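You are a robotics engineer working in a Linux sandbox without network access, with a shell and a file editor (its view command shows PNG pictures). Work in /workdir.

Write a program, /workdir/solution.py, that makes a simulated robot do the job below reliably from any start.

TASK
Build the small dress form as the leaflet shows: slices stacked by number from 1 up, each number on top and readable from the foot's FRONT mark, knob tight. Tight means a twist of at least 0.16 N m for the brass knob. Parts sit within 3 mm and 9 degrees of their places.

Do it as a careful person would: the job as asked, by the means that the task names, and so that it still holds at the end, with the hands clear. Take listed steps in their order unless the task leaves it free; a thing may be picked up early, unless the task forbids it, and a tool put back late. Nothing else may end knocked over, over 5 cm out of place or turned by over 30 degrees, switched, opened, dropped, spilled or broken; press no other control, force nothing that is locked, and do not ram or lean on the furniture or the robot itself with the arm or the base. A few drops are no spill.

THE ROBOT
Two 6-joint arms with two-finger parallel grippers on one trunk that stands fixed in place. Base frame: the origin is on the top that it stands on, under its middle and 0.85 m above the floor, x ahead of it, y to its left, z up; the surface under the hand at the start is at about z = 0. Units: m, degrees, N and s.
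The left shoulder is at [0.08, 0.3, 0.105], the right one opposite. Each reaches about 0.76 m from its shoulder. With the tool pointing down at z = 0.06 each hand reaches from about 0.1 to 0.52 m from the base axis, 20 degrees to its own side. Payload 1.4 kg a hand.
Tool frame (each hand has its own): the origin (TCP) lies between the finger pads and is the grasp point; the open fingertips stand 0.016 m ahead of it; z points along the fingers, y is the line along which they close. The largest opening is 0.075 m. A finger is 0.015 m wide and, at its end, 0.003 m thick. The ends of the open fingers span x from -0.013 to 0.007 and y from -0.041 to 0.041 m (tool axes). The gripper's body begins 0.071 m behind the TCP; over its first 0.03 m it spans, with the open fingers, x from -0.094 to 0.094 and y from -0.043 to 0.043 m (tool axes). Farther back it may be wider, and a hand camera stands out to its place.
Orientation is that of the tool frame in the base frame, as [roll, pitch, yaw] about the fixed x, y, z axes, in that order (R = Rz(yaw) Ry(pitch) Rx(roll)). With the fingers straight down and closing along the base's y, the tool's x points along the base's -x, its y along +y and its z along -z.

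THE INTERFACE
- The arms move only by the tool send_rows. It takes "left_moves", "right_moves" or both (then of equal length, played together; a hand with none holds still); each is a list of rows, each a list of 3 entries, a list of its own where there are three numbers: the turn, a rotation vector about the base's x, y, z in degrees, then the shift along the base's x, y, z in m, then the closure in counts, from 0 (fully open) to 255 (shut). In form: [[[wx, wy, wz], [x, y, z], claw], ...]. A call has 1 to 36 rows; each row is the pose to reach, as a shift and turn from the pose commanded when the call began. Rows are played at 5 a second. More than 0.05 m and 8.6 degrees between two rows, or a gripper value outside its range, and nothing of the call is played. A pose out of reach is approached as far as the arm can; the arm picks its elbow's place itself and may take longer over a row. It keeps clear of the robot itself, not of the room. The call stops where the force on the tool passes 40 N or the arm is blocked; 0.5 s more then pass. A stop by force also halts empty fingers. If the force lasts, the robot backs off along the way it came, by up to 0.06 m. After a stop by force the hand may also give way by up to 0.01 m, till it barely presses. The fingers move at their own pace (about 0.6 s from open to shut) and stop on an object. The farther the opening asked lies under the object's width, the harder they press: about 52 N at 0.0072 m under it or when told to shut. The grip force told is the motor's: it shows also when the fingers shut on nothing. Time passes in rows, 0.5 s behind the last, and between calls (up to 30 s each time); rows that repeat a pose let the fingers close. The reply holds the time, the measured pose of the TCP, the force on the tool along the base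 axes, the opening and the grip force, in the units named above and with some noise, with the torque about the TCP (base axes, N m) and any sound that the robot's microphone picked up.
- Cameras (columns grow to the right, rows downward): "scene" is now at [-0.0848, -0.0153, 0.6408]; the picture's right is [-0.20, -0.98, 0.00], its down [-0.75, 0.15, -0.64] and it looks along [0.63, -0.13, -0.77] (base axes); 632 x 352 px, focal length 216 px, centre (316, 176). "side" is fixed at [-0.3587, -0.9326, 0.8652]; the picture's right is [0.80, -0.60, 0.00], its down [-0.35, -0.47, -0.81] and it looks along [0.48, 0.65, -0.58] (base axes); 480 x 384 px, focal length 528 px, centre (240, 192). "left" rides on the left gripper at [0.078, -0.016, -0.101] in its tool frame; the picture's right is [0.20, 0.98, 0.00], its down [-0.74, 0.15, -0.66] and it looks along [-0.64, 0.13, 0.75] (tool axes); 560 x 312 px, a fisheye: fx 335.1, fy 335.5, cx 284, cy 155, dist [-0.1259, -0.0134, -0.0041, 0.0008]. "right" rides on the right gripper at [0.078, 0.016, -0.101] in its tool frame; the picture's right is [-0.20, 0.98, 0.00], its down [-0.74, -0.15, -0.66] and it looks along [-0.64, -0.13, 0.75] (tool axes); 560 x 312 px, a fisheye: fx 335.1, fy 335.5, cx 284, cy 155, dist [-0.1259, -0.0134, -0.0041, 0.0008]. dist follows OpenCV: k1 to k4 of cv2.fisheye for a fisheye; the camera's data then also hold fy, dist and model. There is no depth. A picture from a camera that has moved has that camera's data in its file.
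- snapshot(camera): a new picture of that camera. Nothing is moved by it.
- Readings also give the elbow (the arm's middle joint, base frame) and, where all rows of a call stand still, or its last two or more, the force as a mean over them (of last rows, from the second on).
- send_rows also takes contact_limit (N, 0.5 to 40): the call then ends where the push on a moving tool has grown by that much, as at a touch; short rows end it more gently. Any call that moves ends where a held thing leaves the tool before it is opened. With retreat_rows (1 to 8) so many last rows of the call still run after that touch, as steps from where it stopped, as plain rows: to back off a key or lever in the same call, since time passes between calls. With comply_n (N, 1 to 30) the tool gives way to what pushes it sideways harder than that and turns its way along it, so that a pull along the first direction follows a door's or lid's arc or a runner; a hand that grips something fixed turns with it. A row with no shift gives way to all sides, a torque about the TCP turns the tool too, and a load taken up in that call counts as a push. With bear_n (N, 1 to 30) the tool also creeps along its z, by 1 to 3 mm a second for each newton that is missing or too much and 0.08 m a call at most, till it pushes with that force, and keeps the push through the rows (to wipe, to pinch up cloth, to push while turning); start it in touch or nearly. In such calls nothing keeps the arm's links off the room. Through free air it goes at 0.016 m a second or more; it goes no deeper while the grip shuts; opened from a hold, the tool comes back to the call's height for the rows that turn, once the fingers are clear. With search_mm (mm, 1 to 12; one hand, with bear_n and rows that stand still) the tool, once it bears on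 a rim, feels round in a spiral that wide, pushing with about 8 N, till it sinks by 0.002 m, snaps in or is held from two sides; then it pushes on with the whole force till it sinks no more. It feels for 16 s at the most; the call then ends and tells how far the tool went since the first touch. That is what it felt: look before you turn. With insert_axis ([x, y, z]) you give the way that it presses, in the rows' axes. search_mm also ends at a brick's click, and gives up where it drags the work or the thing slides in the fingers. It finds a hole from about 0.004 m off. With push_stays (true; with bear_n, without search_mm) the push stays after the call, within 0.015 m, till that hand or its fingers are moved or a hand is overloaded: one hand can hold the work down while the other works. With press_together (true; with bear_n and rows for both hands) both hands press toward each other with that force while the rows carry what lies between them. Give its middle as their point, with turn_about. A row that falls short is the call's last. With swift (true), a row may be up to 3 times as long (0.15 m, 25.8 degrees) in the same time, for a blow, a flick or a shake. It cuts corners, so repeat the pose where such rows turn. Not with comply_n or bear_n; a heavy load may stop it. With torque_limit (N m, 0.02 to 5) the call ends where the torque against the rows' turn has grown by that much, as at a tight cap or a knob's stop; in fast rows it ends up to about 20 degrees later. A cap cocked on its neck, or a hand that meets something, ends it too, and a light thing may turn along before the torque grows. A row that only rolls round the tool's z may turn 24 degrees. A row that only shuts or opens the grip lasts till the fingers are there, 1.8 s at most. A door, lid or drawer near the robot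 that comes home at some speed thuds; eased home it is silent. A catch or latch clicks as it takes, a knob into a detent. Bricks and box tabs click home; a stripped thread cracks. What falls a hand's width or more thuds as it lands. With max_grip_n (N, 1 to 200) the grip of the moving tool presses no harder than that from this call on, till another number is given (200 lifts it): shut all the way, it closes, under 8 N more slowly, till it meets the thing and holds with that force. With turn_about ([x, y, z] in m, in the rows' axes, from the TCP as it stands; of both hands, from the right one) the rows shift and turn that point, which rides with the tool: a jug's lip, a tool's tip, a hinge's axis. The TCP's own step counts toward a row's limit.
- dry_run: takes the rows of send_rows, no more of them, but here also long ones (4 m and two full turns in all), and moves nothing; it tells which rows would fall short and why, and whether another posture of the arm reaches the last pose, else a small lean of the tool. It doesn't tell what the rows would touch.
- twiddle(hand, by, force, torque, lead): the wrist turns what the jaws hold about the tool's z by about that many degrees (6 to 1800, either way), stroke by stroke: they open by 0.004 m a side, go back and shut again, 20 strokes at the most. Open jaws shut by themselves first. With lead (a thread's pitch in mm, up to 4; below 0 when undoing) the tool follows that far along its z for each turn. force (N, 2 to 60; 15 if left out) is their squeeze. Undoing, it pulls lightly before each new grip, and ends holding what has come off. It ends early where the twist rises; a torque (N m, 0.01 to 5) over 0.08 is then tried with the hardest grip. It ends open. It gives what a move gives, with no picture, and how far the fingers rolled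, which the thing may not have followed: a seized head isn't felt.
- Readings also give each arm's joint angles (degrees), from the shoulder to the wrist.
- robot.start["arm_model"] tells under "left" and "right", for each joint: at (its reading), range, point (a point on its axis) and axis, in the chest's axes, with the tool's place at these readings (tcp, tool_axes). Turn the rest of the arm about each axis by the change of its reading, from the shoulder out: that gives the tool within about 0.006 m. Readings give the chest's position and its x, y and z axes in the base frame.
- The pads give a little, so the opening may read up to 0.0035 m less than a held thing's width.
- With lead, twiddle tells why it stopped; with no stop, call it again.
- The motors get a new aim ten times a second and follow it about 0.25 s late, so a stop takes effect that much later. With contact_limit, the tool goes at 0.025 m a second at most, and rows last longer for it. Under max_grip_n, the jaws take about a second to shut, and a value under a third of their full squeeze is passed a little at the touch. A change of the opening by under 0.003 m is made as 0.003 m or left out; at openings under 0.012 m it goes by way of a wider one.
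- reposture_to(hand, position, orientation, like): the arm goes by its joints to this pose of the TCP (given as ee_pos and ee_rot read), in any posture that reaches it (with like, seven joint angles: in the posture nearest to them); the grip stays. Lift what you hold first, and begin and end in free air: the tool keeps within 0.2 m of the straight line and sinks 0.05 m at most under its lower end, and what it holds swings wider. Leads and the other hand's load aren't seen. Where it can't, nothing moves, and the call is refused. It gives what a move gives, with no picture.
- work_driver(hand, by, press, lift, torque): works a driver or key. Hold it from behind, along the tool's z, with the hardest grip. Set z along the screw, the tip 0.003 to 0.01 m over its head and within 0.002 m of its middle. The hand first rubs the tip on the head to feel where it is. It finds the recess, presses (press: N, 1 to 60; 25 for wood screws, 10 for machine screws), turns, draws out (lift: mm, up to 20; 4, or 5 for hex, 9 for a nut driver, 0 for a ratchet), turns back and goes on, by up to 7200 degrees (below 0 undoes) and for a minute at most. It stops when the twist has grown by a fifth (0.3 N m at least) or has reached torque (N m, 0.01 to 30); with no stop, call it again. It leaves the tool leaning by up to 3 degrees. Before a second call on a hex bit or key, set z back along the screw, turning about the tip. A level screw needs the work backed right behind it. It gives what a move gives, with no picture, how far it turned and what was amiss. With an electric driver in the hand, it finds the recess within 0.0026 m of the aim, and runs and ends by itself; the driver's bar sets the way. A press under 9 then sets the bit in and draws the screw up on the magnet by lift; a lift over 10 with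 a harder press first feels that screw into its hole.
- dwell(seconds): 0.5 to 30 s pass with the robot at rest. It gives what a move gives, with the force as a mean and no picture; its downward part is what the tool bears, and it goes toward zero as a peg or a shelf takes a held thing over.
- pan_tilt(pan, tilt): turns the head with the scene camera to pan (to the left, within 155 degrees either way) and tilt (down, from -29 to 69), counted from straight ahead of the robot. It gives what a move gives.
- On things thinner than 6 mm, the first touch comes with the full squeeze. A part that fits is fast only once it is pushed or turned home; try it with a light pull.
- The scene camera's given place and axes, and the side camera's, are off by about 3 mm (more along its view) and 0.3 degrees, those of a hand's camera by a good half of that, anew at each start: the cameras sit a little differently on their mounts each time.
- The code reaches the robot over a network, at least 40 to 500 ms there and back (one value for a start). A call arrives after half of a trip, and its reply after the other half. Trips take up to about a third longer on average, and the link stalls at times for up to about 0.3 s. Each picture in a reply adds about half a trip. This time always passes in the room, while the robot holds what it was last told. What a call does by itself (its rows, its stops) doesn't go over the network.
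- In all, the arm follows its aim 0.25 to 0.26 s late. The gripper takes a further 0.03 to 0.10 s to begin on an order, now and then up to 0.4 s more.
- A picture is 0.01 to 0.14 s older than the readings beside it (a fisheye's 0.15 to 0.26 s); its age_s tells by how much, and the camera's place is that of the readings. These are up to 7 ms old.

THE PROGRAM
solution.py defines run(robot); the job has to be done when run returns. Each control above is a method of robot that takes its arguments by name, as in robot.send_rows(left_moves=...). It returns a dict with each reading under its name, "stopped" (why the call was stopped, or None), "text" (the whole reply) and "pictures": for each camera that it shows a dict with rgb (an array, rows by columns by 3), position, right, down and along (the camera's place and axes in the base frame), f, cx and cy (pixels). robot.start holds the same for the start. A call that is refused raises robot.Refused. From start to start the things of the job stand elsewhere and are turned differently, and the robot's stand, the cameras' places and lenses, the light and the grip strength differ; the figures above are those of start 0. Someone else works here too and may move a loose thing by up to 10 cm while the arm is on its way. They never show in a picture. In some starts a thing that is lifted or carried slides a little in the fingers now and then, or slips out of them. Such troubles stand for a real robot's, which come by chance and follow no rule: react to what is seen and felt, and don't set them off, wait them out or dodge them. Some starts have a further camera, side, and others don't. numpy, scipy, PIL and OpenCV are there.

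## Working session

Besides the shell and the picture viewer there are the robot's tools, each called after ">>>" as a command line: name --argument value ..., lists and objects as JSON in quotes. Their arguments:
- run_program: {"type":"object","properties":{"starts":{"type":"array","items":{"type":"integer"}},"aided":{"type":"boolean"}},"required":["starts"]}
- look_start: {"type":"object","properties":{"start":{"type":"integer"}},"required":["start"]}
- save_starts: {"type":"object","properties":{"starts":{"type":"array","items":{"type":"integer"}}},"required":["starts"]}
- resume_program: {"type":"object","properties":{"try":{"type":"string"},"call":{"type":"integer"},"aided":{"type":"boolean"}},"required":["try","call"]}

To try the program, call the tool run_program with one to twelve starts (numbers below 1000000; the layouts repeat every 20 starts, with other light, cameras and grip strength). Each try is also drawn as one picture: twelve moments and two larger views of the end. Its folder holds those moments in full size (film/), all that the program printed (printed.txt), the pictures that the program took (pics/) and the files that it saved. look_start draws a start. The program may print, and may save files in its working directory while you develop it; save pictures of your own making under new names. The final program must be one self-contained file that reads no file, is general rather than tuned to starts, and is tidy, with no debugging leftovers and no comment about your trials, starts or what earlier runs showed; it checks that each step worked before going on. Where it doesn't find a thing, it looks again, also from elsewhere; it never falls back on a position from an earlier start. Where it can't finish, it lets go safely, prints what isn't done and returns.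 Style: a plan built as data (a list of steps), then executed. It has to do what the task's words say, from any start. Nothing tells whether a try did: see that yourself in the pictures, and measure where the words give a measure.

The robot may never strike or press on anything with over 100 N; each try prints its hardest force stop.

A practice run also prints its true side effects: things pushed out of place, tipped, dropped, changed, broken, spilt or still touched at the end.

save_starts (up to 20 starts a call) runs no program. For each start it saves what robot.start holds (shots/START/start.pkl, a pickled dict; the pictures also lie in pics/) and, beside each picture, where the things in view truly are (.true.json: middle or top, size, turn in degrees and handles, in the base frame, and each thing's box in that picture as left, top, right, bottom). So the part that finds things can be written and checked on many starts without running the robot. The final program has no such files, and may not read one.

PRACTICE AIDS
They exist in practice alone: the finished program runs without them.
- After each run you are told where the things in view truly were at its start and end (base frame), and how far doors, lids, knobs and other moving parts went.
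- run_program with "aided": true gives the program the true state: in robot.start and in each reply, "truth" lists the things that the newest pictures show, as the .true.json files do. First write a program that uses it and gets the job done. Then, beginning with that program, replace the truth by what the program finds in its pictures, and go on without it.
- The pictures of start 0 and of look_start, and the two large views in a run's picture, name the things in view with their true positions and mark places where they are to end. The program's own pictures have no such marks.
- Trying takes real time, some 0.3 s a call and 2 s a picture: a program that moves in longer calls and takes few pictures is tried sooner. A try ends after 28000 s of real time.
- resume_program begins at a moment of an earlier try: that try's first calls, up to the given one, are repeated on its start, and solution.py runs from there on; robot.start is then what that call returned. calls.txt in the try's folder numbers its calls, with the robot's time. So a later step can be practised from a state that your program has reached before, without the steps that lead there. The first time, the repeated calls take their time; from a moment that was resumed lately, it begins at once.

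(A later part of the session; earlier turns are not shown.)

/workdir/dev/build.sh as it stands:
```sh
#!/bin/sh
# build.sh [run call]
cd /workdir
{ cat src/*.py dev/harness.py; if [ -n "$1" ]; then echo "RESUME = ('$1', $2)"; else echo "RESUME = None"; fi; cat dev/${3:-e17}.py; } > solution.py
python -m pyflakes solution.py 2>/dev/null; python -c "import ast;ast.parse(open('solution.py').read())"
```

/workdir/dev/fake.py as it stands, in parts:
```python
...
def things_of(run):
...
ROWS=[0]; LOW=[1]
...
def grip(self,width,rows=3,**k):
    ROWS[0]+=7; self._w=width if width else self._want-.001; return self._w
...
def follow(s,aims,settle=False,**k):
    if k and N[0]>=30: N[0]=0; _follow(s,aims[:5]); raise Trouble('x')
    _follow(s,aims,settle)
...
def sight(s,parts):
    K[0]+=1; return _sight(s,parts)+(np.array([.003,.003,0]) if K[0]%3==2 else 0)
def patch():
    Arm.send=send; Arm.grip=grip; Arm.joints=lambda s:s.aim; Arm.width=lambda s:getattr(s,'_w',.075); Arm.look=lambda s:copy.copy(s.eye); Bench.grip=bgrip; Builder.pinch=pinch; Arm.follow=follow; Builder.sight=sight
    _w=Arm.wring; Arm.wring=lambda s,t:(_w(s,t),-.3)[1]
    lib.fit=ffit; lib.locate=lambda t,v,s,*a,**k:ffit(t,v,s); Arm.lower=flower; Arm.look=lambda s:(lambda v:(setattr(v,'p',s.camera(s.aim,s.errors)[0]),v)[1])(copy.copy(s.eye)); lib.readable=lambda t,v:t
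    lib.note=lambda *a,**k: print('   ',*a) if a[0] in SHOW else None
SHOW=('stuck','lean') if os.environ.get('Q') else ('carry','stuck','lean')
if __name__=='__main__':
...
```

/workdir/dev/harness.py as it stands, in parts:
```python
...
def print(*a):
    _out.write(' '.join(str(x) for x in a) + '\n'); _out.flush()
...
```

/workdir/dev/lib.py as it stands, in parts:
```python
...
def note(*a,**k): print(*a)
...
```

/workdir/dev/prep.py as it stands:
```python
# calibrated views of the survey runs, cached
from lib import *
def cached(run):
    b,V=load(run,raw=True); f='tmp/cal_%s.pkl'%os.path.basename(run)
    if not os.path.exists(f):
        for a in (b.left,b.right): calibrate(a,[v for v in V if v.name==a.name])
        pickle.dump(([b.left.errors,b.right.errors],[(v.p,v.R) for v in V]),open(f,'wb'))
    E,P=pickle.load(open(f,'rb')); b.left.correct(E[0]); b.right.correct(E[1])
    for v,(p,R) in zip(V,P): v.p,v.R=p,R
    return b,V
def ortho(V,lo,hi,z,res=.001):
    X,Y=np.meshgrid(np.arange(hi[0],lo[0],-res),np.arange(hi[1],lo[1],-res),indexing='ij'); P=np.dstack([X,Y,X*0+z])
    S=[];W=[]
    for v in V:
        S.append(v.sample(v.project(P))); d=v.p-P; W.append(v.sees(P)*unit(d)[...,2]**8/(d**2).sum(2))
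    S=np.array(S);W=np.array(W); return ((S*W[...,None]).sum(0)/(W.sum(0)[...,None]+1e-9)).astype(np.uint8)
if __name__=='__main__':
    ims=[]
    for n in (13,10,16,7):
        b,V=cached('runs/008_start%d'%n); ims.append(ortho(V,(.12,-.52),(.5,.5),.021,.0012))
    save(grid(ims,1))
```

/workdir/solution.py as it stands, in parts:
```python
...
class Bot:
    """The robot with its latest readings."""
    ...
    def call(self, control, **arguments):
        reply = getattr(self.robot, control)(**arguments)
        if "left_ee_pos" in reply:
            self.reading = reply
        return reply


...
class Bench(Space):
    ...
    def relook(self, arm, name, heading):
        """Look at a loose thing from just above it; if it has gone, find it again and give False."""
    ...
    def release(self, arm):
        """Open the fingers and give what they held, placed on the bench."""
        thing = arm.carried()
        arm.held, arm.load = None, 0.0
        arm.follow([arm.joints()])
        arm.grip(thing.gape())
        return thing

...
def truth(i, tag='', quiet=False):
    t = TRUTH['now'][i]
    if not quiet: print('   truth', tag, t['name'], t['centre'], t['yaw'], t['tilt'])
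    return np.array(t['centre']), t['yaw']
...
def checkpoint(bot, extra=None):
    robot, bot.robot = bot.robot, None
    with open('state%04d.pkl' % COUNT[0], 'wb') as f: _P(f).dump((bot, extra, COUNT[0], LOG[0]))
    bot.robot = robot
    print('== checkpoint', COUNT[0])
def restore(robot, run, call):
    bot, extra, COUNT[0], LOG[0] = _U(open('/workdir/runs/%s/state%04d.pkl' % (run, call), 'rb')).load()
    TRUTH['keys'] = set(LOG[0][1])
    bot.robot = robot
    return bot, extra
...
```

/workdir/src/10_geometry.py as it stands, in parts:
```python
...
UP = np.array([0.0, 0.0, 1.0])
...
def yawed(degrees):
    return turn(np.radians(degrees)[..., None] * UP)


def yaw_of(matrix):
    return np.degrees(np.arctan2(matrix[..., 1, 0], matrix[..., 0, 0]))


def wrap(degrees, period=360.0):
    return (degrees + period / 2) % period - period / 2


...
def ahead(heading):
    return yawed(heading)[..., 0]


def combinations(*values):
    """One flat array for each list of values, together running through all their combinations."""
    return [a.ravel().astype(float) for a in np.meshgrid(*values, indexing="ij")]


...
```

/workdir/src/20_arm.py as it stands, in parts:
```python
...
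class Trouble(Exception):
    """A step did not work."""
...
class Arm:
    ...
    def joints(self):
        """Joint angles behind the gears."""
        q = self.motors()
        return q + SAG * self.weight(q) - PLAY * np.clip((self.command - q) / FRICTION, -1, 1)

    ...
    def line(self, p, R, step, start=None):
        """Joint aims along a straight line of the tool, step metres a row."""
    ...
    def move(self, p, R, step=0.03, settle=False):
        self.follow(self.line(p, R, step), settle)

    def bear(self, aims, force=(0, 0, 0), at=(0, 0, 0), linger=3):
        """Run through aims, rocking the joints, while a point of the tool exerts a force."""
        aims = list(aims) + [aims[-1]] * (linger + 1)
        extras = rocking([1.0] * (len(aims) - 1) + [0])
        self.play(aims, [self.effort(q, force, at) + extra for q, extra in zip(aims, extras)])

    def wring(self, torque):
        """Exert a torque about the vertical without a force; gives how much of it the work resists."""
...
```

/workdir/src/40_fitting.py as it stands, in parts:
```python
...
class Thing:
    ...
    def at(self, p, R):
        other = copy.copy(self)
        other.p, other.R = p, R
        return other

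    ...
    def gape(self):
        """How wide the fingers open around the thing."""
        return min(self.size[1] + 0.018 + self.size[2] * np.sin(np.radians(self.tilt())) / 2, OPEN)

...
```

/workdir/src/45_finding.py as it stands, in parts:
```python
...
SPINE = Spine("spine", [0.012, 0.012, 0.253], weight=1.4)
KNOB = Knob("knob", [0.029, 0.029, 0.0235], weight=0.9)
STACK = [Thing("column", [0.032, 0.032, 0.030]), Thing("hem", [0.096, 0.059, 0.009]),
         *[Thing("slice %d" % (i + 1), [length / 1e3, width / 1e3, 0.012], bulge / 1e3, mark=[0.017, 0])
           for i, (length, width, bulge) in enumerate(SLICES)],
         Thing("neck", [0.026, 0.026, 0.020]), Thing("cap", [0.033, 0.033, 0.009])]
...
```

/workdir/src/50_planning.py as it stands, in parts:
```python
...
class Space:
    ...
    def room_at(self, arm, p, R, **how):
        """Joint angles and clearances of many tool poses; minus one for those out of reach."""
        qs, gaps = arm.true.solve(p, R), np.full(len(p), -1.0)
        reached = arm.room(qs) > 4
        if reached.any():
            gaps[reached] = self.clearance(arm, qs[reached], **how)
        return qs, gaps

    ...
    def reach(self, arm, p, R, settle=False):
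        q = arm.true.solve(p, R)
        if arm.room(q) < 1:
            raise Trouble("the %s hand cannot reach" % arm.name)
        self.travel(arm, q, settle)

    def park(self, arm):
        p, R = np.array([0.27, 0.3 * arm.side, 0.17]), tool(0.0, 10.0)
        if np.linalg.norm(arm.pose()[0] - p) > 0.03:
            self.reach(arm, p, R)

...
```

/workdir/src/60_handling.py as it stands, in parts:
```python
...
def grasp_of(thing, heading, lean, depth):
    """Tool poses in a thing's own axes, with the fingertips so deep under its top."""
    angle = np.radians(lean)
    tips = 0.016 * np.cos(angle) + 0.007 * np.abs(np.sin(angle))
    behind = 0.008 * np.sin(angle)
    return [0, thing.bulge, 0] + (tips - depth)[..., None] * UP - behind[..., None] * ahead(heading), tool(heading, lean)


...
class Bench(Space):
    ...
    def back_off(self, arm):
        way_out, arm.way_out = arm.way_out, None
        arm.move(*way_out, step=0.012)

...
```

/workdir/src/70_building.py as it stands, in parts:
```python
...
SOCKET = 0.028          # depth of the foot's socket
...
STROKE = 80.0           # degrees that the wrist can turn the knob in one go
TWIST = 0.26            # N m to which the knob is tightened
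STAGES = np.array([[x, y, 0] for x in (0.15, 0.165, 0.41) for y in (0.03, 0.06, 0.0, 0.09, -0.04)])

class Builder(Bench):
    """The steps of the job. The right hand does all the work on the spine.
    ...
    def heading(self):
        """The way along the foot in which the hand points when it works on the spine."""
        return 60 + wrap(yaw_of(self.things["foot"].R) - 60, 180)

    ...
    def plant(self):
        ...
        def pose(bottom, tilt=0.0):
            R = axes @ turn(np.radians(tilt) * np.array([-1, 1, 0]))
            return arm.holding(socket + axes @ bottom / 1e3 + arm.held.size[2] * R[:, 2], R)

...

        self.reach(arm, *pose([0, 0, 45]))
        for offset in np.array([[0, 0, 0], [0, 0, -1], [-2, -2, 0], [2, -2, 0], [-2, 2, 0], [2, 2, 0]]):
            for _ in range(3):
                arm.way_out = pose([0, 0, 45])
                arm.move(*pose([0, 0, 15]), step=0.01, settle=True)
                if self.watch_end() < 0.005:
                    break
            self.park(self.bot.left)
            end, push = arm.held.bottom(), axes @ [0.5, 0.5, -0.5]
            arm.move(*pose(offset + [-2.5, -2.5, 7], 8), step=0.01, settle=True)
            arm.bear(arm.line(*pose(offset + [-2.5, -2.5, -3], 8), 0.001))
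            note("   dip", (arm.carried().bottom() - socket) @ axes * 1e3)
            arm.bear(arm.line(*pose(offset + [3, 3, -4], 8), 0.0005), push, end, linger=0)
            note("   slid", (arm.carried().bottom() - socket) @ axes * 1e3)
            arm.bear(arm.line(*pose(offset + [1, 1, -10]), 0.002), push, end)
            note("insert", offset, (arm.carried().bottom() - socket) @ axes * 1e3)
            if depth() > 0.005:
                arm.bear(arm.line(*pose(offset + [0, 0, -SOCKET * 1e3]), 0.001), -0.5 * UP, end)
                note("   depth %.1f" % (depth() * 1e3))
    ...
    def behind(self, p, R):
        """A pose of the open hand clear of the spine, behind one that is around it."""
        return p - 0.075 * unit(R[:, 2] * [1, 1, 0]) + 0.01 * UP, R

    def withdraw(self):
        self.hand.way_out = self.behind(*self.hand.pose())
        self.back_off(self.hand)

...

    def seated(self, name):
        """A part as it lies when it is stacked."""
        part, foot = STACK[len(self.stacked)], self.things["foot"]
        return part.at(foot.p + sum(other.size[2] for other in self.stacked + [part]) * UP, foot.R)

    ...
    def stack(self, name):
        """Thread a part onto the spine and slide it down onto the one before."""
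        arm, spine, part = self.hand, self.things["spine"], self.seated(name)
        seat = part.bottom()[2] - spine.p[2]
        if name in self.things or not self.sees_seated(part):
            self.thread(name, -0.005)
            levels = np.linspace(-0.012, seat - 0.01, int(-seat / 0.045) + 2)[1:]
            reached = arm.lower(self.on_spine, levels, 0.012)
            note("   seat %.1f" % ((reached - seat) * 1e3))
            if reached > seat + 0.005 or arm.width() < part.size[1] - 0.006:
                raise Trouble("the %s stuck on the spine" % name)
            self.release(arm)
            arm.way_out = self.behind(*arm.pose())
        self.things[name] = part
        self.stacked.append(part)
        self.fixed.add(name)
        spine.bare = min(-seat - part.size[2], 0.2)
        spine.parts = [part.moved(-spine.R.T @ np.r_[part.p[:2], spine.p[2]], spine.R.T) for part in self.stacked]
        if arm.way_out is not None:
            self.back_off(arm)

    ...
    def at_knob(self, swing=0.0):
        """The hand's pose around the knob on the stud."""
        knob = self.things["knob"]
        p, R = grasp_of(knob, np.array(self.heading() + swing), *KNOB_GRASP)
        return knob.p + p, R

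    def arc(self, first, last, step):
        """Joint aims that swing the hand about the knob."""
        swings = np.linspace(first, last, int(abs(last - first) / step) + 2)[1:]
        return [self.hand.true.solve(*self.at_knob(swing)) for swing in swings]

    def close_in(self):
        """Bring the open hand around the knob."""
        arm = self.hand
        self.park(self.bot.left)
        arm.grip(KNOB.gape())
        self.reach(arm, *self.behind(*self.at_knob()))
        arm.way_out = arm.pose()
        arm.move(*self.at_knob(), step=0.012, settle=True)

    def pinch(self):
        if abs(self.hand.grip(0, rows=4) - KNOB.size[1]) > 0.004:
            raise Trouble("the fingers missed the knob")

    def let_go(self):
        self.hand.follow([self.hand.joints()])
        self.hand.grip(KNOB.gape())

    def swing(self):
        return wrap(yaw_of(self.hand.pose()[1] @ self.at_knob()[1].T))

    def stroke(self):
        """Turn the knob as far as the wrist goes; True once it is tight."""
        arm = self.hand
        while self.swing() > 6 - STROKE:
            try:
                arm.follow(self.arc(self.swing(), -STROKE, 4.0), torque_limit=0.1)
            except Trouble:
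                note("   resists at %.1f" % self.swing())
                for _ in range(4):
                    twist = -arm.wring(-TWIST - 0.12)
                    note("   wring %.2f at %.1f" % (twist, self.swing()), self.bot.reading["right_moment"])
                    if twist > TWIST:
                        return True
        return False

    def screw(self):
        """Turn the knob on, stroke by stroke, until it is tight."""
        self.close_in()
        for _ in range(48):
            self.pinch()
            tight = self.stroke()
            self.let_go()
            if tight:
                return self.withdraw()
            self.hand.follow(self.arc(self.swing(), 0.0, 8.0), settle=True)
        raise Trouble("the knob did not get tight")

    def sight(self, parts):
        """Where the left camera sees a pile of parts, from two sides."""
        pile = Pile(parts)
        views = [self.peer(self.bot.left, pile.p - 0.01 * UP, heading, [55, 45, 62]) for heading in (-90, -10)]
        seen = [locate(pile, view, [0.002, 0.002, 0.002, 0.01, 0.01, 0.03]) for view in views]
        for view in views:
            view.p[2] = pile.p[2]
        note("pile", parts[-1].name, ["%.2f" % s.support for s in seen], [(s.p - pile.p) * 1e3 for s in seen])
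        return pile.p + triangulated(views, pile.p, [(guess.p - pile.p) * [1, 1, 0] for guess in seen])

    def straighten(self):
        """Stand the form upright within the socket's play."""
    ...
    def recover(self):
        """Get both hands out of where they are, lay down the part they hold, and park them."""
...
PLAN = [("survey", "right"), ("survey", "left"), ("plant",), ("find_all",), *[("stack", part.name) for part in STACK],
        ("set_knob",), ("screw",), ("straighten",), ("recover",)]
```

```bash
cd /workdir; grep -n "turn \|more" runs/022_start13/out.txt | head -20; grep -c . runs/024_start102/out.txt; grep -n "STEP" runs/024_start102/out.txt
```

```text
2:#151 turn 0 -20.0 [-0.29 -1.58  7.31] tilt 0.1 lag 0.2 [0.4, 0.2, 1.1] [-0.1, 0.04, 0.07] 0.0291 
3:#152 turn 0 -40.0 [-1.5   0.09  7.14] tilt 0.4 lag 0.4 [1.5, 1.0, 2.0] [-0.11, 0.07, 0.04] 0.0291 
4:#153 turn 0 -60.0 [-2.36  0.62  6.95] tilt 0.2 lag 0.8 [0.4, -0.9, -1.3] [-0.05, 0.07, 0.02] 0.0291 
5:#154 turn 0 -80.0 [-1.64  1.07  6.72] tilt 0.5 lag 1.1 [-0.4, -1.9, -1.9] [-0.02, 0.03, 0.03] 0.0291 
8:#162 turn 1 -20.0 [ 1.    1.88 11.17] tilt 0.2 lag 0.5 [-0.1, -0.3, 0.4] [0.07, -0.08, 0.05] 0.0279 
9:#163 turn 1 -40.0 [-0.16  0.92 11.27] tilt 0.3 lag 0.6 [1.0, 0.5, -0.5] [-0.09, -0.02, 0.05] 0.0279 
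10:#164 turn 1 -60.0 [-1.25  1.04 11.27] tilt 0.2 lag 0.6 [-0.3, -0.5, -0.1] [-0.03, -0.01, 0.05] 0.0279 
11:#165 turn 1 -80.0 [-0.22  1.95 10.7 ] tilt 0.3 lag 0.9 [0.4, 0.3, 0.7] [-0.04, 0.02, 0.04] 0.0279 
14:#173 turn 2 -20.0 [ 0.18  0.55 15.97] tilt 0.3 lag 0.3 [1.3, 0.6, 1.0] [-0.05, 0.03, 0.02] 0.0282 
15:#174 turn 2 -40.0 [-1.24  0.08 15.88] tilt 0.2 lag 0.5 [0.7, 0.0, 0.5] [-0.07, -0.01, 0.07] 0.0281 
16:#175 turn 2 -60.0 [-1.2   0.79 15.55] tilt 0.1 lag 0.4 [-0.4, -0.9, -0.7] [0.04, -0.03, 0.03] 0.0281 
17:#176 turn 2 -80.0 [-0.77  1.37 15.36] tilt 0.4 lag 0.6 [0.5, 1.1, -0.9] [-0.02, 0.01, 0.03] 0.0281 
20:#184 turn 3 -20.0 [-2.2   0.16 22.5 ] tilt 0.3 lag 0.3 [1.2, 0.7, 1.8] [-0.02, 0.03, -0.01] 0.0 
21:#185 turn 3 -40.0 [-1.01 -0.34 21.09] tilt 0.2 lag 0.2 [0.0, 0.2, -0.3] [-0.03, -0.02, 0.01] 0.0 
22:#186 turn 3 -60.0 [-0.28  0.49 22.74] tilt 0.3 lag 0.1 [-0.2, -0.5, -1.0] [-0.01, 0.04, 0.0] 0.0 
23:#187 turn 3 -80.0 [-0.48 -0.07 22.14] tilt 0.1 lag 0.3 [-0.3, -1.3, -1.6] [0.01, -0.03, 0.03] 0.0 
27:#195 turn 4 -20.0 [-1.63 -0.54 27.69] tilt 0.2 lag 0.4 [-1.8, 0.2, 0.3] [0.0, -0.01, 0.02] 0.0 
28:#196 turn 4 -40.0 [ 0.49 -1.61 25.93] tilt 0.1 lag -0.1 [-0.2, 0.2, -0.3] [-0.02, -0.01, -0.02] 0.0 
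29:#197 turn 4 -60.0 [-0.13 -0.34 25.51] tilt 0.1 lag 0.2 [-1.0, -1.4, -1.4] [0.03, -0.01, 0.05] 0.0 
30:#198 turn 4 -80.0 [ 0.01  0.82 26.32] tilt 0.2 lag 0.2 [0.3, -0.8, -1.0] [-0.01, 0.0, 0.01] 0.0 
628
1:STEP 0 ('survey', 'right') 0.0
5:STEP 1 ('survey', 'left') 103.8
9:STEP 2 ('plant',) 223.0
19:STEP 3 ('find_all',) 317.0
21:STEP 4 ('stack', 'column') 317.0
67:STEP 5 ('stack', 'hem') 532.0
113:STEP 5 ('stack', 'hem') 793.8
138:STEP 6 ('stack', 'slice 1') 890.6
166:STEP 7 ('stack', 'slice 2') 1033.7
210:STEP 8 ('stack', 'slice 3') 1281.7
238:STEP 9 ('stack', 'slice 4') 1424.5
267:STEP 10 ('stack', 'slice 5') 1562.7
300:STEP 11 ('stack', 'slice 6') 1713.9
329:STEP 12 ('stack', 'slice 7') 1857.5
360:STEP 13 ('stack', 'slice 8') 2009.8
387:STEP 14 ('stack', 'slice 9') 2144.7
414:STEP 15 ('stack', 'slice 10') 2267.5
442:STEP 16 ('stack', 'slice 11') 2411.7
471:STEP 17 ('stack', 'slice 12') 2556.1
498:STEP 18 ('stack', 'slice 13') 2698.0
525:STEP 19 ('stack', 'neck') 2839.1
555:STEP 20 ('stack', 'cap') 2977.8
597:STEP 20 ('stack', 'cap') 3210.3
617:STEP 21 ('set_knob',) 3288.6
```

```bash
cd /workdir; grep -n "turn .* -80\|gaps\|stop\|note" runs/023_start13/out.txt | head -40; grep truth runs/023_start13/out.txt | tail -6
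```

```text
1:#150 gaps {20.0: -1000.0, 10.0: -1000.0, 0.0: 82.0, -10.0: 81.0, -20.0: 78.0, -30.0: 76.0, -40.0: 75.0, -50.0: 75.0, -60.0: 76.0, -70.0: 78.0, -80.0: 70.0, -90.0: 60.0, -100.0: -1000.0, -110.0: -1000.0, -120.0: -1000.0, -130.0: -1000.0}
5:#154 turn 0 -80.0 [-0.9   0.83  6.43] tilt 0.3 lag 0.9 [0.3, -1.5, -0.8] [0.01, 0.05, 0.03] 0.0291 
11:#165 turn 1 -80.0 [-1.13  3.09  3.8 ] tilt 0.6 lag 1.1 [-0.3, -0.6, 0.1] [0.05, 0.01, 0.06] 0.0282 
17:#176 turn 2 -80.0 [-1.9   2.26  4.6 ] tilt 0.5 lag 0.9 [-1.1, -1.6, -0.3] [0.03, 0.04, 0.05] 0.0284 
23:#187 turn 3 -80.0 [-0.04  1.37  6.52] tilt 0.4 lag 1.0 [0.0, 0.0, 1.3] [-0.05, 0.07, 0.05] 0.0287 
30:#198 turn 4 -80.0 [-0.21  2.67  6.26] tilt 0.3 lag 0.9 [-0.5, 1.0, 1.9] [0.0, 0.02, 0.02] 0.0289 
36:#209 turn 5 -80.0 [-1.2   2.23  4.7 ] tilt 0.6 lag 0.9 [0.2, -0.5, 0.0] [0.06, -0.03, 0.04] 0.0286 
42:#220 turn 6 -80.0 [-0.88  1.19  5.55] tilt 0.5 lag 1.0 [0.2, -0.9, -0.5] [0.0, 0.09, 0.05] 0.0281 
48:#231 turn 7 -80.0 [-0.27  1.05  7.09] tilt 0.5 lag 0.8 [-0.7, 0.2, 0.1] [0.01, 0.0, 0.04] 0.0287 
55:#242 turn 8 -80.0 [-1.4   1.61  5.52] tilt 0.7 lag 1.2 [0.2, -0.9, 0.5] [-0.03, 0.06, 0.08] 0.0287 
61:#253 turn 9 -80.0 [-1.36  2.09  6.15] tilt 0.4 lag 1.1 [-0.2, 0.4, 1.6] [-0.02, 0.07, 0.05] 0.0279 
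67:#264 turn 10 -80.0 [-1.    1.41  6.32] tilt 0.6 lag 1.0 [0.0, -0.1, -0.3] [0.01, 0.04, 0.05] 0.0284 
73:#275 turn 11 -80.0 [-0.88  1.77  4.18] tilt 0.8 lag 1.1 [-0.1, 0.4, 0.0] [0.04, 0.12, 0.02] 0.0289 
80:#286 turn 12 -80.0 [-0.49  1.97  5.73] tilt 0.5 lag 1.1 [-0.1, -0.6, 1.5] [-0.03, 0.08, 0.04] 0.0286 
86:#297 turn 13 -80.0 [-1.74  0.9   4.77] tilt 0.7 lag 1.1 [-0.7, -0.3, 0.1] [0.01, 0.0, 0.05] 0.0282 
92:#308 turn 14 -80.0 [-1.02  0.88  5.15] tilt 0.4 lag 0.8 [-0.4, -1.3, 0.2] [0.02, 0.03, 0.07] 0.0284 
98:#319 turn 15 -80.0 [-0.6   1.25  5.73] tilt 0.6 lag 0.9 [-0.2, 1.2, -0.3] [-0.01, 0.07, 0.05] 0.0291 
105:#330 turn 16 -80.0 [-0.64  1.69  6.67] tilt 0.9 lag 1.1 [0.1, -1.4, 0.0] [0.05, 0.03, 0.07] 0.0279 
111:#341 turn 17 -80.0 [-1.52  1.02  4.8 ] tilt 0.6 lag 1.1 [0.2, -1.5, 0.1] [0.02, 0.04, 0.09] 0.0282 
117:#352 turn 18 -80.0 [-1.34  0.7   4.69] tilt 0.5 lag 1.0 [-0.5, 0.4, 0.3] [0.0, 0.05, 0.06] 0.0287 
123:#363 turn 19 -80.0 [-0.69  0.87  5.58] tilt 0.8 lag 1.0 [0.0, -0.8, 0.2] [0.05, 0.02, 0.04] 0.0287 
130:#374 turn 20 -80.0 [-0.21  0.55  4.67] tilt 0.6 lag 0.9 [0.3, -0.4, 0.4] [0.03, 0.03, 0.03] 0.0284 
136:#385 turn 21 -80.0 [-0.91  0.52  6.09] tilt 0.6 lag 1.0 [0.4, -0.6, 0.3] [-0.06, 0.07, 0.04] 0.0277 
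142:#396 turn 22 -80.0 [-1.48  0.67  4.42] tilt 0.6 lag 1.1 [0.4, -0.9, -0.4] [0.02, -0.02, 0.04] 0.0289 
148:#407 turn 23 -80.0 [-0.62  0.99  5.04] tilt 0.9 lag 0.8 [0.0, -0.7, -0.1] [0.03, 0.03, 0.05] 0.0286 
155:#418 turn 24 -80.0 [-0.98  0.33  5.91] tilt 0.8 lag 1.1 [-0.2, -0.3, 0.4] [-0.02, 0.02, 0.07] 0.0279 
161:#429 turn 25 -80.0 [-1.39  0.15  5.19] tilt 0.7 lag 1.0 [-0.6, -0.1, -0.2] [0.02, 0.06, 0.02] 0.0284 
   truth  square spine [0.275, -0.029, 0.142] 4.0 1
   truth  dress form foot [0.274, -0.029, 0.018] -84.0 0
   truth  square spine [0.276, -0.029, 0.142] 5.0 1
   truth  dress form foot [0.274, -0.029, 0.018] -84.0 0
   truth  square spine [0.275, -0.029, 0.142] 4.0 0
    arm.bear([arm.true.solve(*pose(level, s0 - 20 - s))] * 10, 0 * UP, under); rep('more', s0 - 20 - s); b.call('snapshot', camera='scene'); truth(0); truth(1)
```

```bash
cd /workdir; ls runs/024_start102/film runs/024_start102 | head -60
```

```text
runs/024_start102:
calls.txt
film
film.png
log.pkl
out.txt
pics
printed.txt
solution.py
state0058.pkl
state0116.pkl
state0141.pkl
state0225.pkl
state0313.pkl
state0360.pkl
state0409.pkl
state0495.pkl
state0544.pkl
state0596.pkl
state0654.pkl
state0706.pkl
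state0762.pkl
state0810.pkl
state0856.pkl
state0907.pkl
state0960.pkl
state1010.pkl
state1060.pkl
state1113.pkl
state1191.pkl
state1233.pkl
state1253.pkl

runs/024_start102/film:
00_0s.png
01_88s.png
02_169s.png
03_361s.png
04_568s.png
05_935s.png
06_1152s.png
07_1590s.png
08_1962s.png
09_2680s.png
10_3127s.png
11_3346s.png
```

View /workdir/runs/024_start102/film.png

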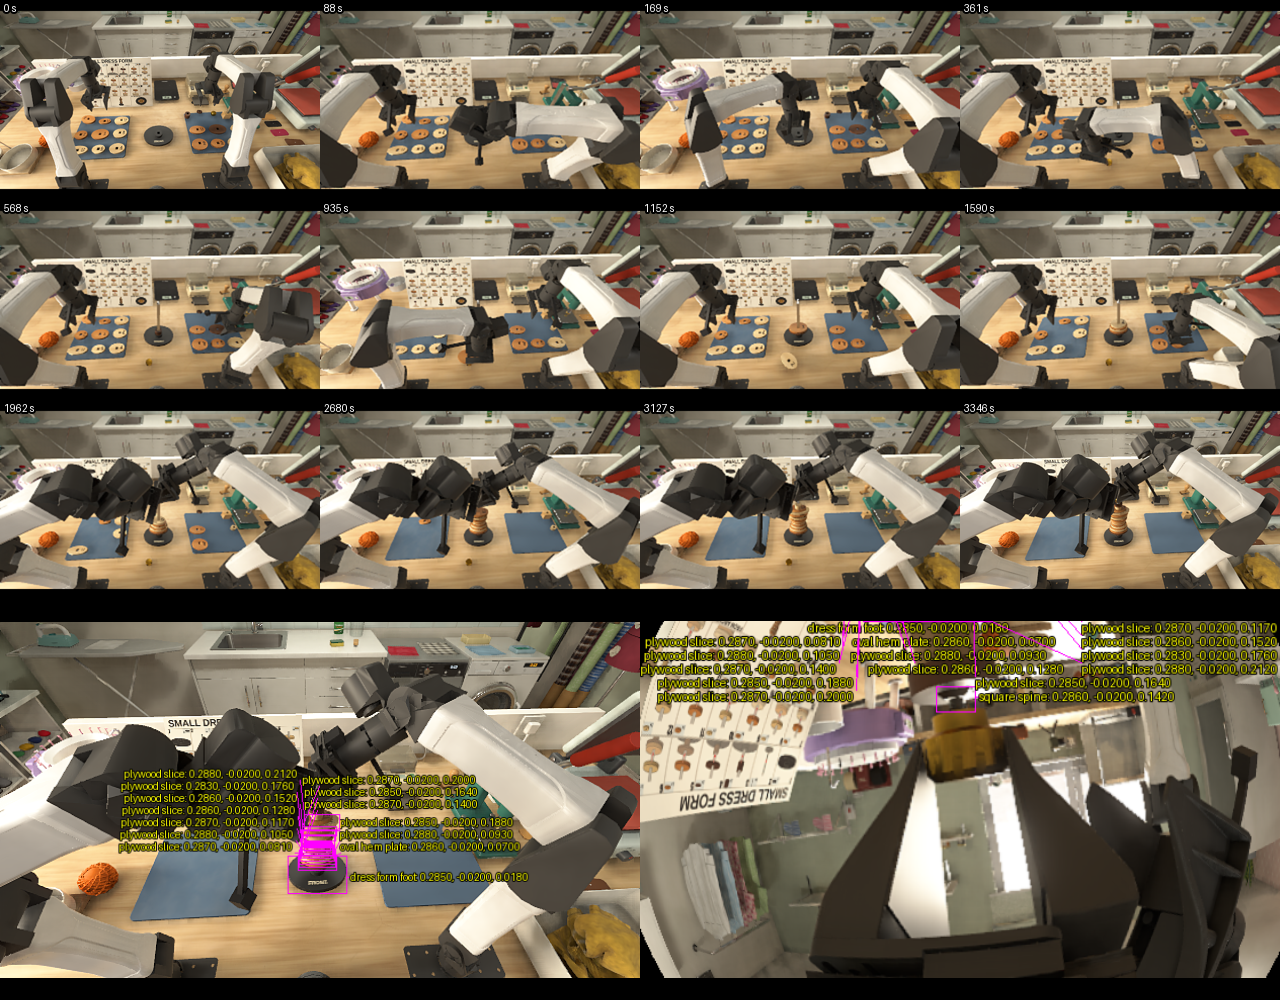

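```bash
cd /workdir; python - <<'E'
s=open('src/70_building.py').read()
a=s.index('    def close_in(self):'); b=s.index('    def sight(self, parts):')
new='''    def close_in(self):
        """Bring the open hand around the knob."""
        arm = self.hand
        arm.grip(KNOB.gape())
        self.reach(arm, *self.behind(*self.at_knob()))
        arm.way_out = arm.pose()
        arm.move(*self.at_knob(), step=0.012, settle=True)

    def pinch(self):
        if abs(self.hand.grip(0, rows=4) - KNOB.size[1]) > 0.004:
            raise Trouble("the fingers missed the knob")

    def let_go(self):
        self.hand.follow([self.hand.joints()])
        self.hand.grip(KNOB.gape())

    def swing(self):
        return wrap(yaw_of(self.hand.pose()[1] @ self.at_knob()[1].T))

    def steady(self):
        """Hold the foot down with the left fingertips, so that it cannot turn along with the knob."""
        arm, foot = self.bot.left, self.things["foot"]
        self.park(self.hand)
        arm.grip(0.012)
        p, R = grasp_of(foot, *combinations([-90, -75, -105, -60], [45, 50, 40]), foot.boss)
        p = p + foot.p + 0.4 * foot.size[0] * ahead(self.heading())
        gaps = np.min([self.room_at(arm, p + rise * UP, R, but=["foot"], floor=-1)[1] for rise in (0, 0.015)], 0)
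        p, R = p[np.argmax(gaps)], R[np.argmax(gaps)]
        note("steady", gaps * 1e3)
        way_out = p + 0.015 * UP - 0.03 * R[:, 2], R
        self.reach(arm, *way_out)
        arm.way_out = way_out
        arm.move(p + 0.006 * UP, R, step=0.01)
        arm.bear(arm.line(p, R, 0.002), -0.3 * PRESS * UP, TIPS)
        self.press()
        note("   pressed", (arm.pose()[0] - p) * 1e3, self.bot.reading["left_force"])
        if abs(arm.pose()[0][2] - p[2]) > 0.007:
            raise Trouble("the fingers missed the foot")

    def press(self):
        self.bot.left.bear([self.bot.left.aim], -PRESS * UP, TIPS, linger=0)

    def stroke(self):
        """Turn the knob as far as the wrist goes; True once it is tight."""
        arm = self.hand
        for _ in range(8):
            try:
                arm.follow(self.arc(self.swing(), -STROKE, 3.0), torque_limit=0.1)
                note("   stroke to %.1f" % self.swing(), self.bot.reading["right_moment"], self.bot.reading["right_force"])
                if self.swing() < 2 - STROKE:
                    return False
            except Trouble:
                note("   resists at %.1f" % self.swing(), self.bot.reading["right_moment"])
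                self.press()
            for _ in range(4):
                twist = -arm.wring(-TWIST - 0.12)
                note("   wring %.2f at %.1f" % (twist, self.swing()), self.bot.reading["right_moment"])
                if twist > TWIST:
                    return True
            if self.swing() < 6 - STROKE:
                break
        return False

    def screw(self):
        """Turn the knob on, stroke by stroke, until it is tight."""
        self.steady()
        self.close_in()
        for _ in range(48):
            self.pinch()
            tight = self.stroke()
            self.let_go()
            if tight:
                self.withdraw()
                return self.back_off(self.bot.left)
            self.hand.follow(self.arc(self.swing(), 0.0, 8.0), settle=True)
        raise Trouble("the knob did not get tight")

'''
s=s[:a]+new+s[b:]
s=s.replace('''                return
            self.close_in()
            self.pinch()''','''                return
            self.park(self.bot.left)
            self.close_in()
            self.pinch()''')
s=s.replace('''STAGES = ''','''PRESS = 9.0             # N with which the foot is held down meanwhile
TIPS = np.array([0.005, 0.0, 0.016])    # where the fingers touch it, in tool axes
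STAGES = ''',1)
s=s.replace('''    def seated(self, name):
        """A part as it lies when it is stacked."""''','''    def seated(self):
        """The next part as it lies when it is stacked."""''').replace("self.seated(name)","self.seated()")
open('src/70_building.py','w').write(s)

s=open('dev/fake.py').read()
s=s.replace("SHOW=('stuck','lean') if","SHOW=('stuck','lean','steady') if")
open('dev/fake.py','w').write(s)
E
cat > dev/fake2.py <<'E'
# dry run of the last steps only
from fake import *
import fake
L=[(run,)+things_of(run) for run in sys.argv[1:]]; patch(); fake.SHOW=('steady','stuck','lean')
for run,b,T in L:
    B=Builder(b); B.things={'foot':T['foot'],'knob':T['knob'],'block':T['block']}; B.unknown=[]; foot=T['foot']; ROWS[0]=0
    B.things['spine']=SPINE.at(foot.p+(SPINE.size[2]-SOCKET)*UP,yawed(B.heading()))
    for part in STACK: p=B.seated(); B.things[p.name]=p; B.stacked.append(p)
    try:
        for step in PLAN[-4:]: getattr(B,step[0])(*step[1:])
    except Exception: print(step,traceback.format_exc())
    print(run,ROWS[0]/5)
E
python dev/fake2.py 017_start{103,104,107,109,111,116,118}
```

```text
    steady [  0.04   7.29  -7.07  -5.23   3.24 -13.4   -4.73   3.69 -12.81 -10.6   -1.78 -19.38]
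    lean [3.75 3.75 0.  ]
    lean [0. 0. 0.]
017_start103 708.2
    steady [ -0.9    7.    -8.22  -3.75   4.55 -11.66  -6.21   2.35 -14.54  -9.13  -0.36 -17.81]
    lean [3.75 3.75 0.  ]
    lean [0. 0. 0.]
017_start104 691.6
    steady [ -1.03   6.89  -8.37  -3.62   4.66 -11.5   -6.35   2.23 -14.69  -9.    -0.23 -17.67]
    lean [3.75 3.75 0.  ]
    lean [0. 0. 0.]
017_start107 690.6
    steady [ -0.47   7.37  -7.7   -4.14   4.21 -12.12  -5.77   2.76 -14.03  -9.52  -0.73 -18.23]
    lean [3.75 3.75 0.  ]
    lean [0. 0. 0.]
017_start109 690.4
    steady [  0.18   7.4   -6.91  -5.09   3.38 -13.25  -4.74   3.68 -12.84 -10.46  -1.64 -19.23]
    lean [3.75 3.75 0.  ]
    lean [0. 0. 0.]
017_start111 689.8
    steady [ -0.24   7.55  -7.41  -4.44   3.94 -12.47  -5.52   2.98 -13.74  -9.82  -1.02 -18.55]
    lean [3.75 3.75 0.  ]
    lean [0. 0. 0.]
017_start116 689.8
    steady [ -0.49   7.34  -7.72  -4.17   4.18 -12.16  -5.79   2.74 -14.05  -9.55  -0.76 -18.27]
    lean [3.75 3.75 0.  ]
    lean [0. 0. 0.]
017_start118 688.8
```

```bash
cd /workdir; python - <<'E'
s=open('src/70_building.py').read()
s=s.replace('''*combinations([-90, -75, -105, -60], [45, 50, 40]), foot.boss)
        p = p + foot.p + 0.4 * foot.size[0]''','''*combinations(self.heading() + np.arange(150, 211, 10), [50]), foot.boss)
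        p = p + foot.p + 0.41 * foot.size[0]''')
open('src/70_building.py','w').write(s)
E
python dev/fake2.py 017_start{103,104}
cat > dev/e21.py <<'E'
_stroke = Builder.stroke
def _stroked(self):
    y0 = TRUTH.setdefault('yaw0', TRUTH['now'][0]['yaw'] if TRUTH['now'] else 0); r = _stroke(self); TRUTH['n'] = TRUTH.get('n', 0) + 1
    if TRUTH['now'] and (r or TRUTH['n'] % 3 == 1):
        self.bot.call('snapshot', camera='scene'); y = truth(0)[1]; truth(1)
        if TRUTH['n'] == 1: TRUTH['yaw0'] = y
        elif abs(wrap(y - y0)) > 20: raise RuntimeError('foot turned')
    return r
Builder.stroke = _stroked
def steps(b, B, first):
    for i, step in list(enumerate(PLAN))[first:]:
        for attempt in range(4):
            print('STEP', i, step, b.reading['time'])
            try:
                getattr(B, step[0])(*step[1:]); break
            except Trouble as trouble:
                print('TROUBLE #%d' % COUNT[0], trouble); b.call('snapshot', camera='scene'); checkpoint(b, (B, i))
                for again in range(3):
                    try: B.recover(); break
                    except Trouble as trouble: print('TROUBLE in recover #%d' % COUNT[0], trouble)
        else:
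            return print('GAVE UP')
        checkpoint(b, (B, i + 1))
    b.call('snapshot', camera='scene')
    print('DONE', b.reading['time'])
def experiment(robot):
    b, (B, i) = restore(robot, '024_start102', 1253)
    b.arms = b.left, b.right; B.lost = {}; B.offsets = [np.zeros(3)]; arm = B.hand
    B.release(arm); B.things['knob'] = KNOB.at(B.stacked[-1].p + (KNOB.size[2] + 0.004) * UP, np.eye(3)); B.fixed.add('knob')
    B.withdraw(); B.park(b.left); B.close_in()
    def look():
        b.call('snapshot', camera='scene'); truth(1); return truth(0)[1]
    def rep(*a): note(*a, 'swing %.1f' % B.swing(), b.reading['right_moment'], b.reading['right_force'], b.reading['right_gripper_width'], b.reading['right_grasp_force'])
    def probe(torques, times, most=99):
        for T in torques:
            for _ in range(times):
                if B.swing() < -STROKE: return tw
                tw = -arm.wring(-T); rep('wring', T, 'twist %.2f' % tw)
            if abs(look() - y0) > most: break
        return tw
    y0 = look(); seated = False
    for n in range(45):
        B.pinch()
        for _ in range(5):
            try:
                arm.follow(B.arc(B.swing(), -STROKE, 3.), torque_limit=.1); rep('stroke', n)
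                seated = abs(look() - y0) > 3 or B.swing() > 2.5 - STROKE
                break
            except Trouble:
                rep('stopped', n)
                seated = probe([.2], 3) > .12 or abs(look() - y0) > 3
                if seated or B.swing() < 6 - STROKE: break
        B.let_go(); arm.follow(B.arc(B.swing(), 0., 8.), settle=True)
        if seated: break
    B.pinch(); y0 = look(); probe([.15, .2, .25, .3, .4], 4, 8); B.let_go(); B.withdraw()
    B.relook(arm, 'foot', B.heading() - 45) if False else None
    B.steady(); B.close_in(); B.pinch(); y0 = look(); probe([.2, .3, .4, .5], 5, 10); B.let_go()
    for N in (8, 15):
        arm.follow(B.arc(B.swing(), 0., 8.), settle=True); arm.grip(0, rows=8, max_grip_n=N); rep('grip', N); probe([.2, .3, .4, .5], 3, 10); B.let_go()
    arm.grip(KNOB.gape(), max_grip_n=200); B.withdraw(); B.back_off(b.left)
    try: B.straighten()
    except Trouble as t: print('TROUBLE', t); B.recover()
    look()
    B.steady(); B.close_in(); B.pinch(); y0 = look(); probe([.7, 1., 1.3], 3, 10); B.let_go(); B.withdraw(); B.back_off(b.left); B.recover(); look()
    print('DONE')
@guarded
def run(robot):
    if robot.start['time'] > 100: return experiment(robot)
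    b = Bot(robot); steps(b, Builder(b), 0)
E
dev/build.sh "" "" e21; wc -l solution.py; grep -n "def note" -A4 solution.py | head; python -m pyflakes solution.py
```

```text
    steady [-0.74  2.68  5.93  8.95  6.87  3.68  0.3 ]
    lean [3.75 3.75 0.  ]
    lean [0. 0. 0.]
017_start103 709.8
    steady [-0.74  2.68  5.93  8.95  6.87  3.68  0.3 ]
    lean [3.75 3.75 0.  ]
    lean [0. 0. 0.]
017_start104 691.8
1773 solution.py
1700:def note(*a, thing=None, held=None):
1701-    print('#%d' % COUNT[0], *a)
1702-    t = thing if thing is not None else held
1703-    if t is not None: LOG.append(('fit', COUNT[0], a[0], dict(name=t.name, p=t.p, R=t.R, held=held is not None, bare=getattr(t, 'bare', 0), parts=[(x.name, x.p, x.R) for x in getattr(t, 'parts', ())])))
1704-RESUME = None
python3.13: No module named pyflakes
```

```bash
cd /workdir; sed -i 's/^    def probe(torques, times, most=99):/    def probe(torques, times, most=99, tw=0):/' dev/e21.py; dev/build.sh "" "" e21
```

```text
(no output)
```

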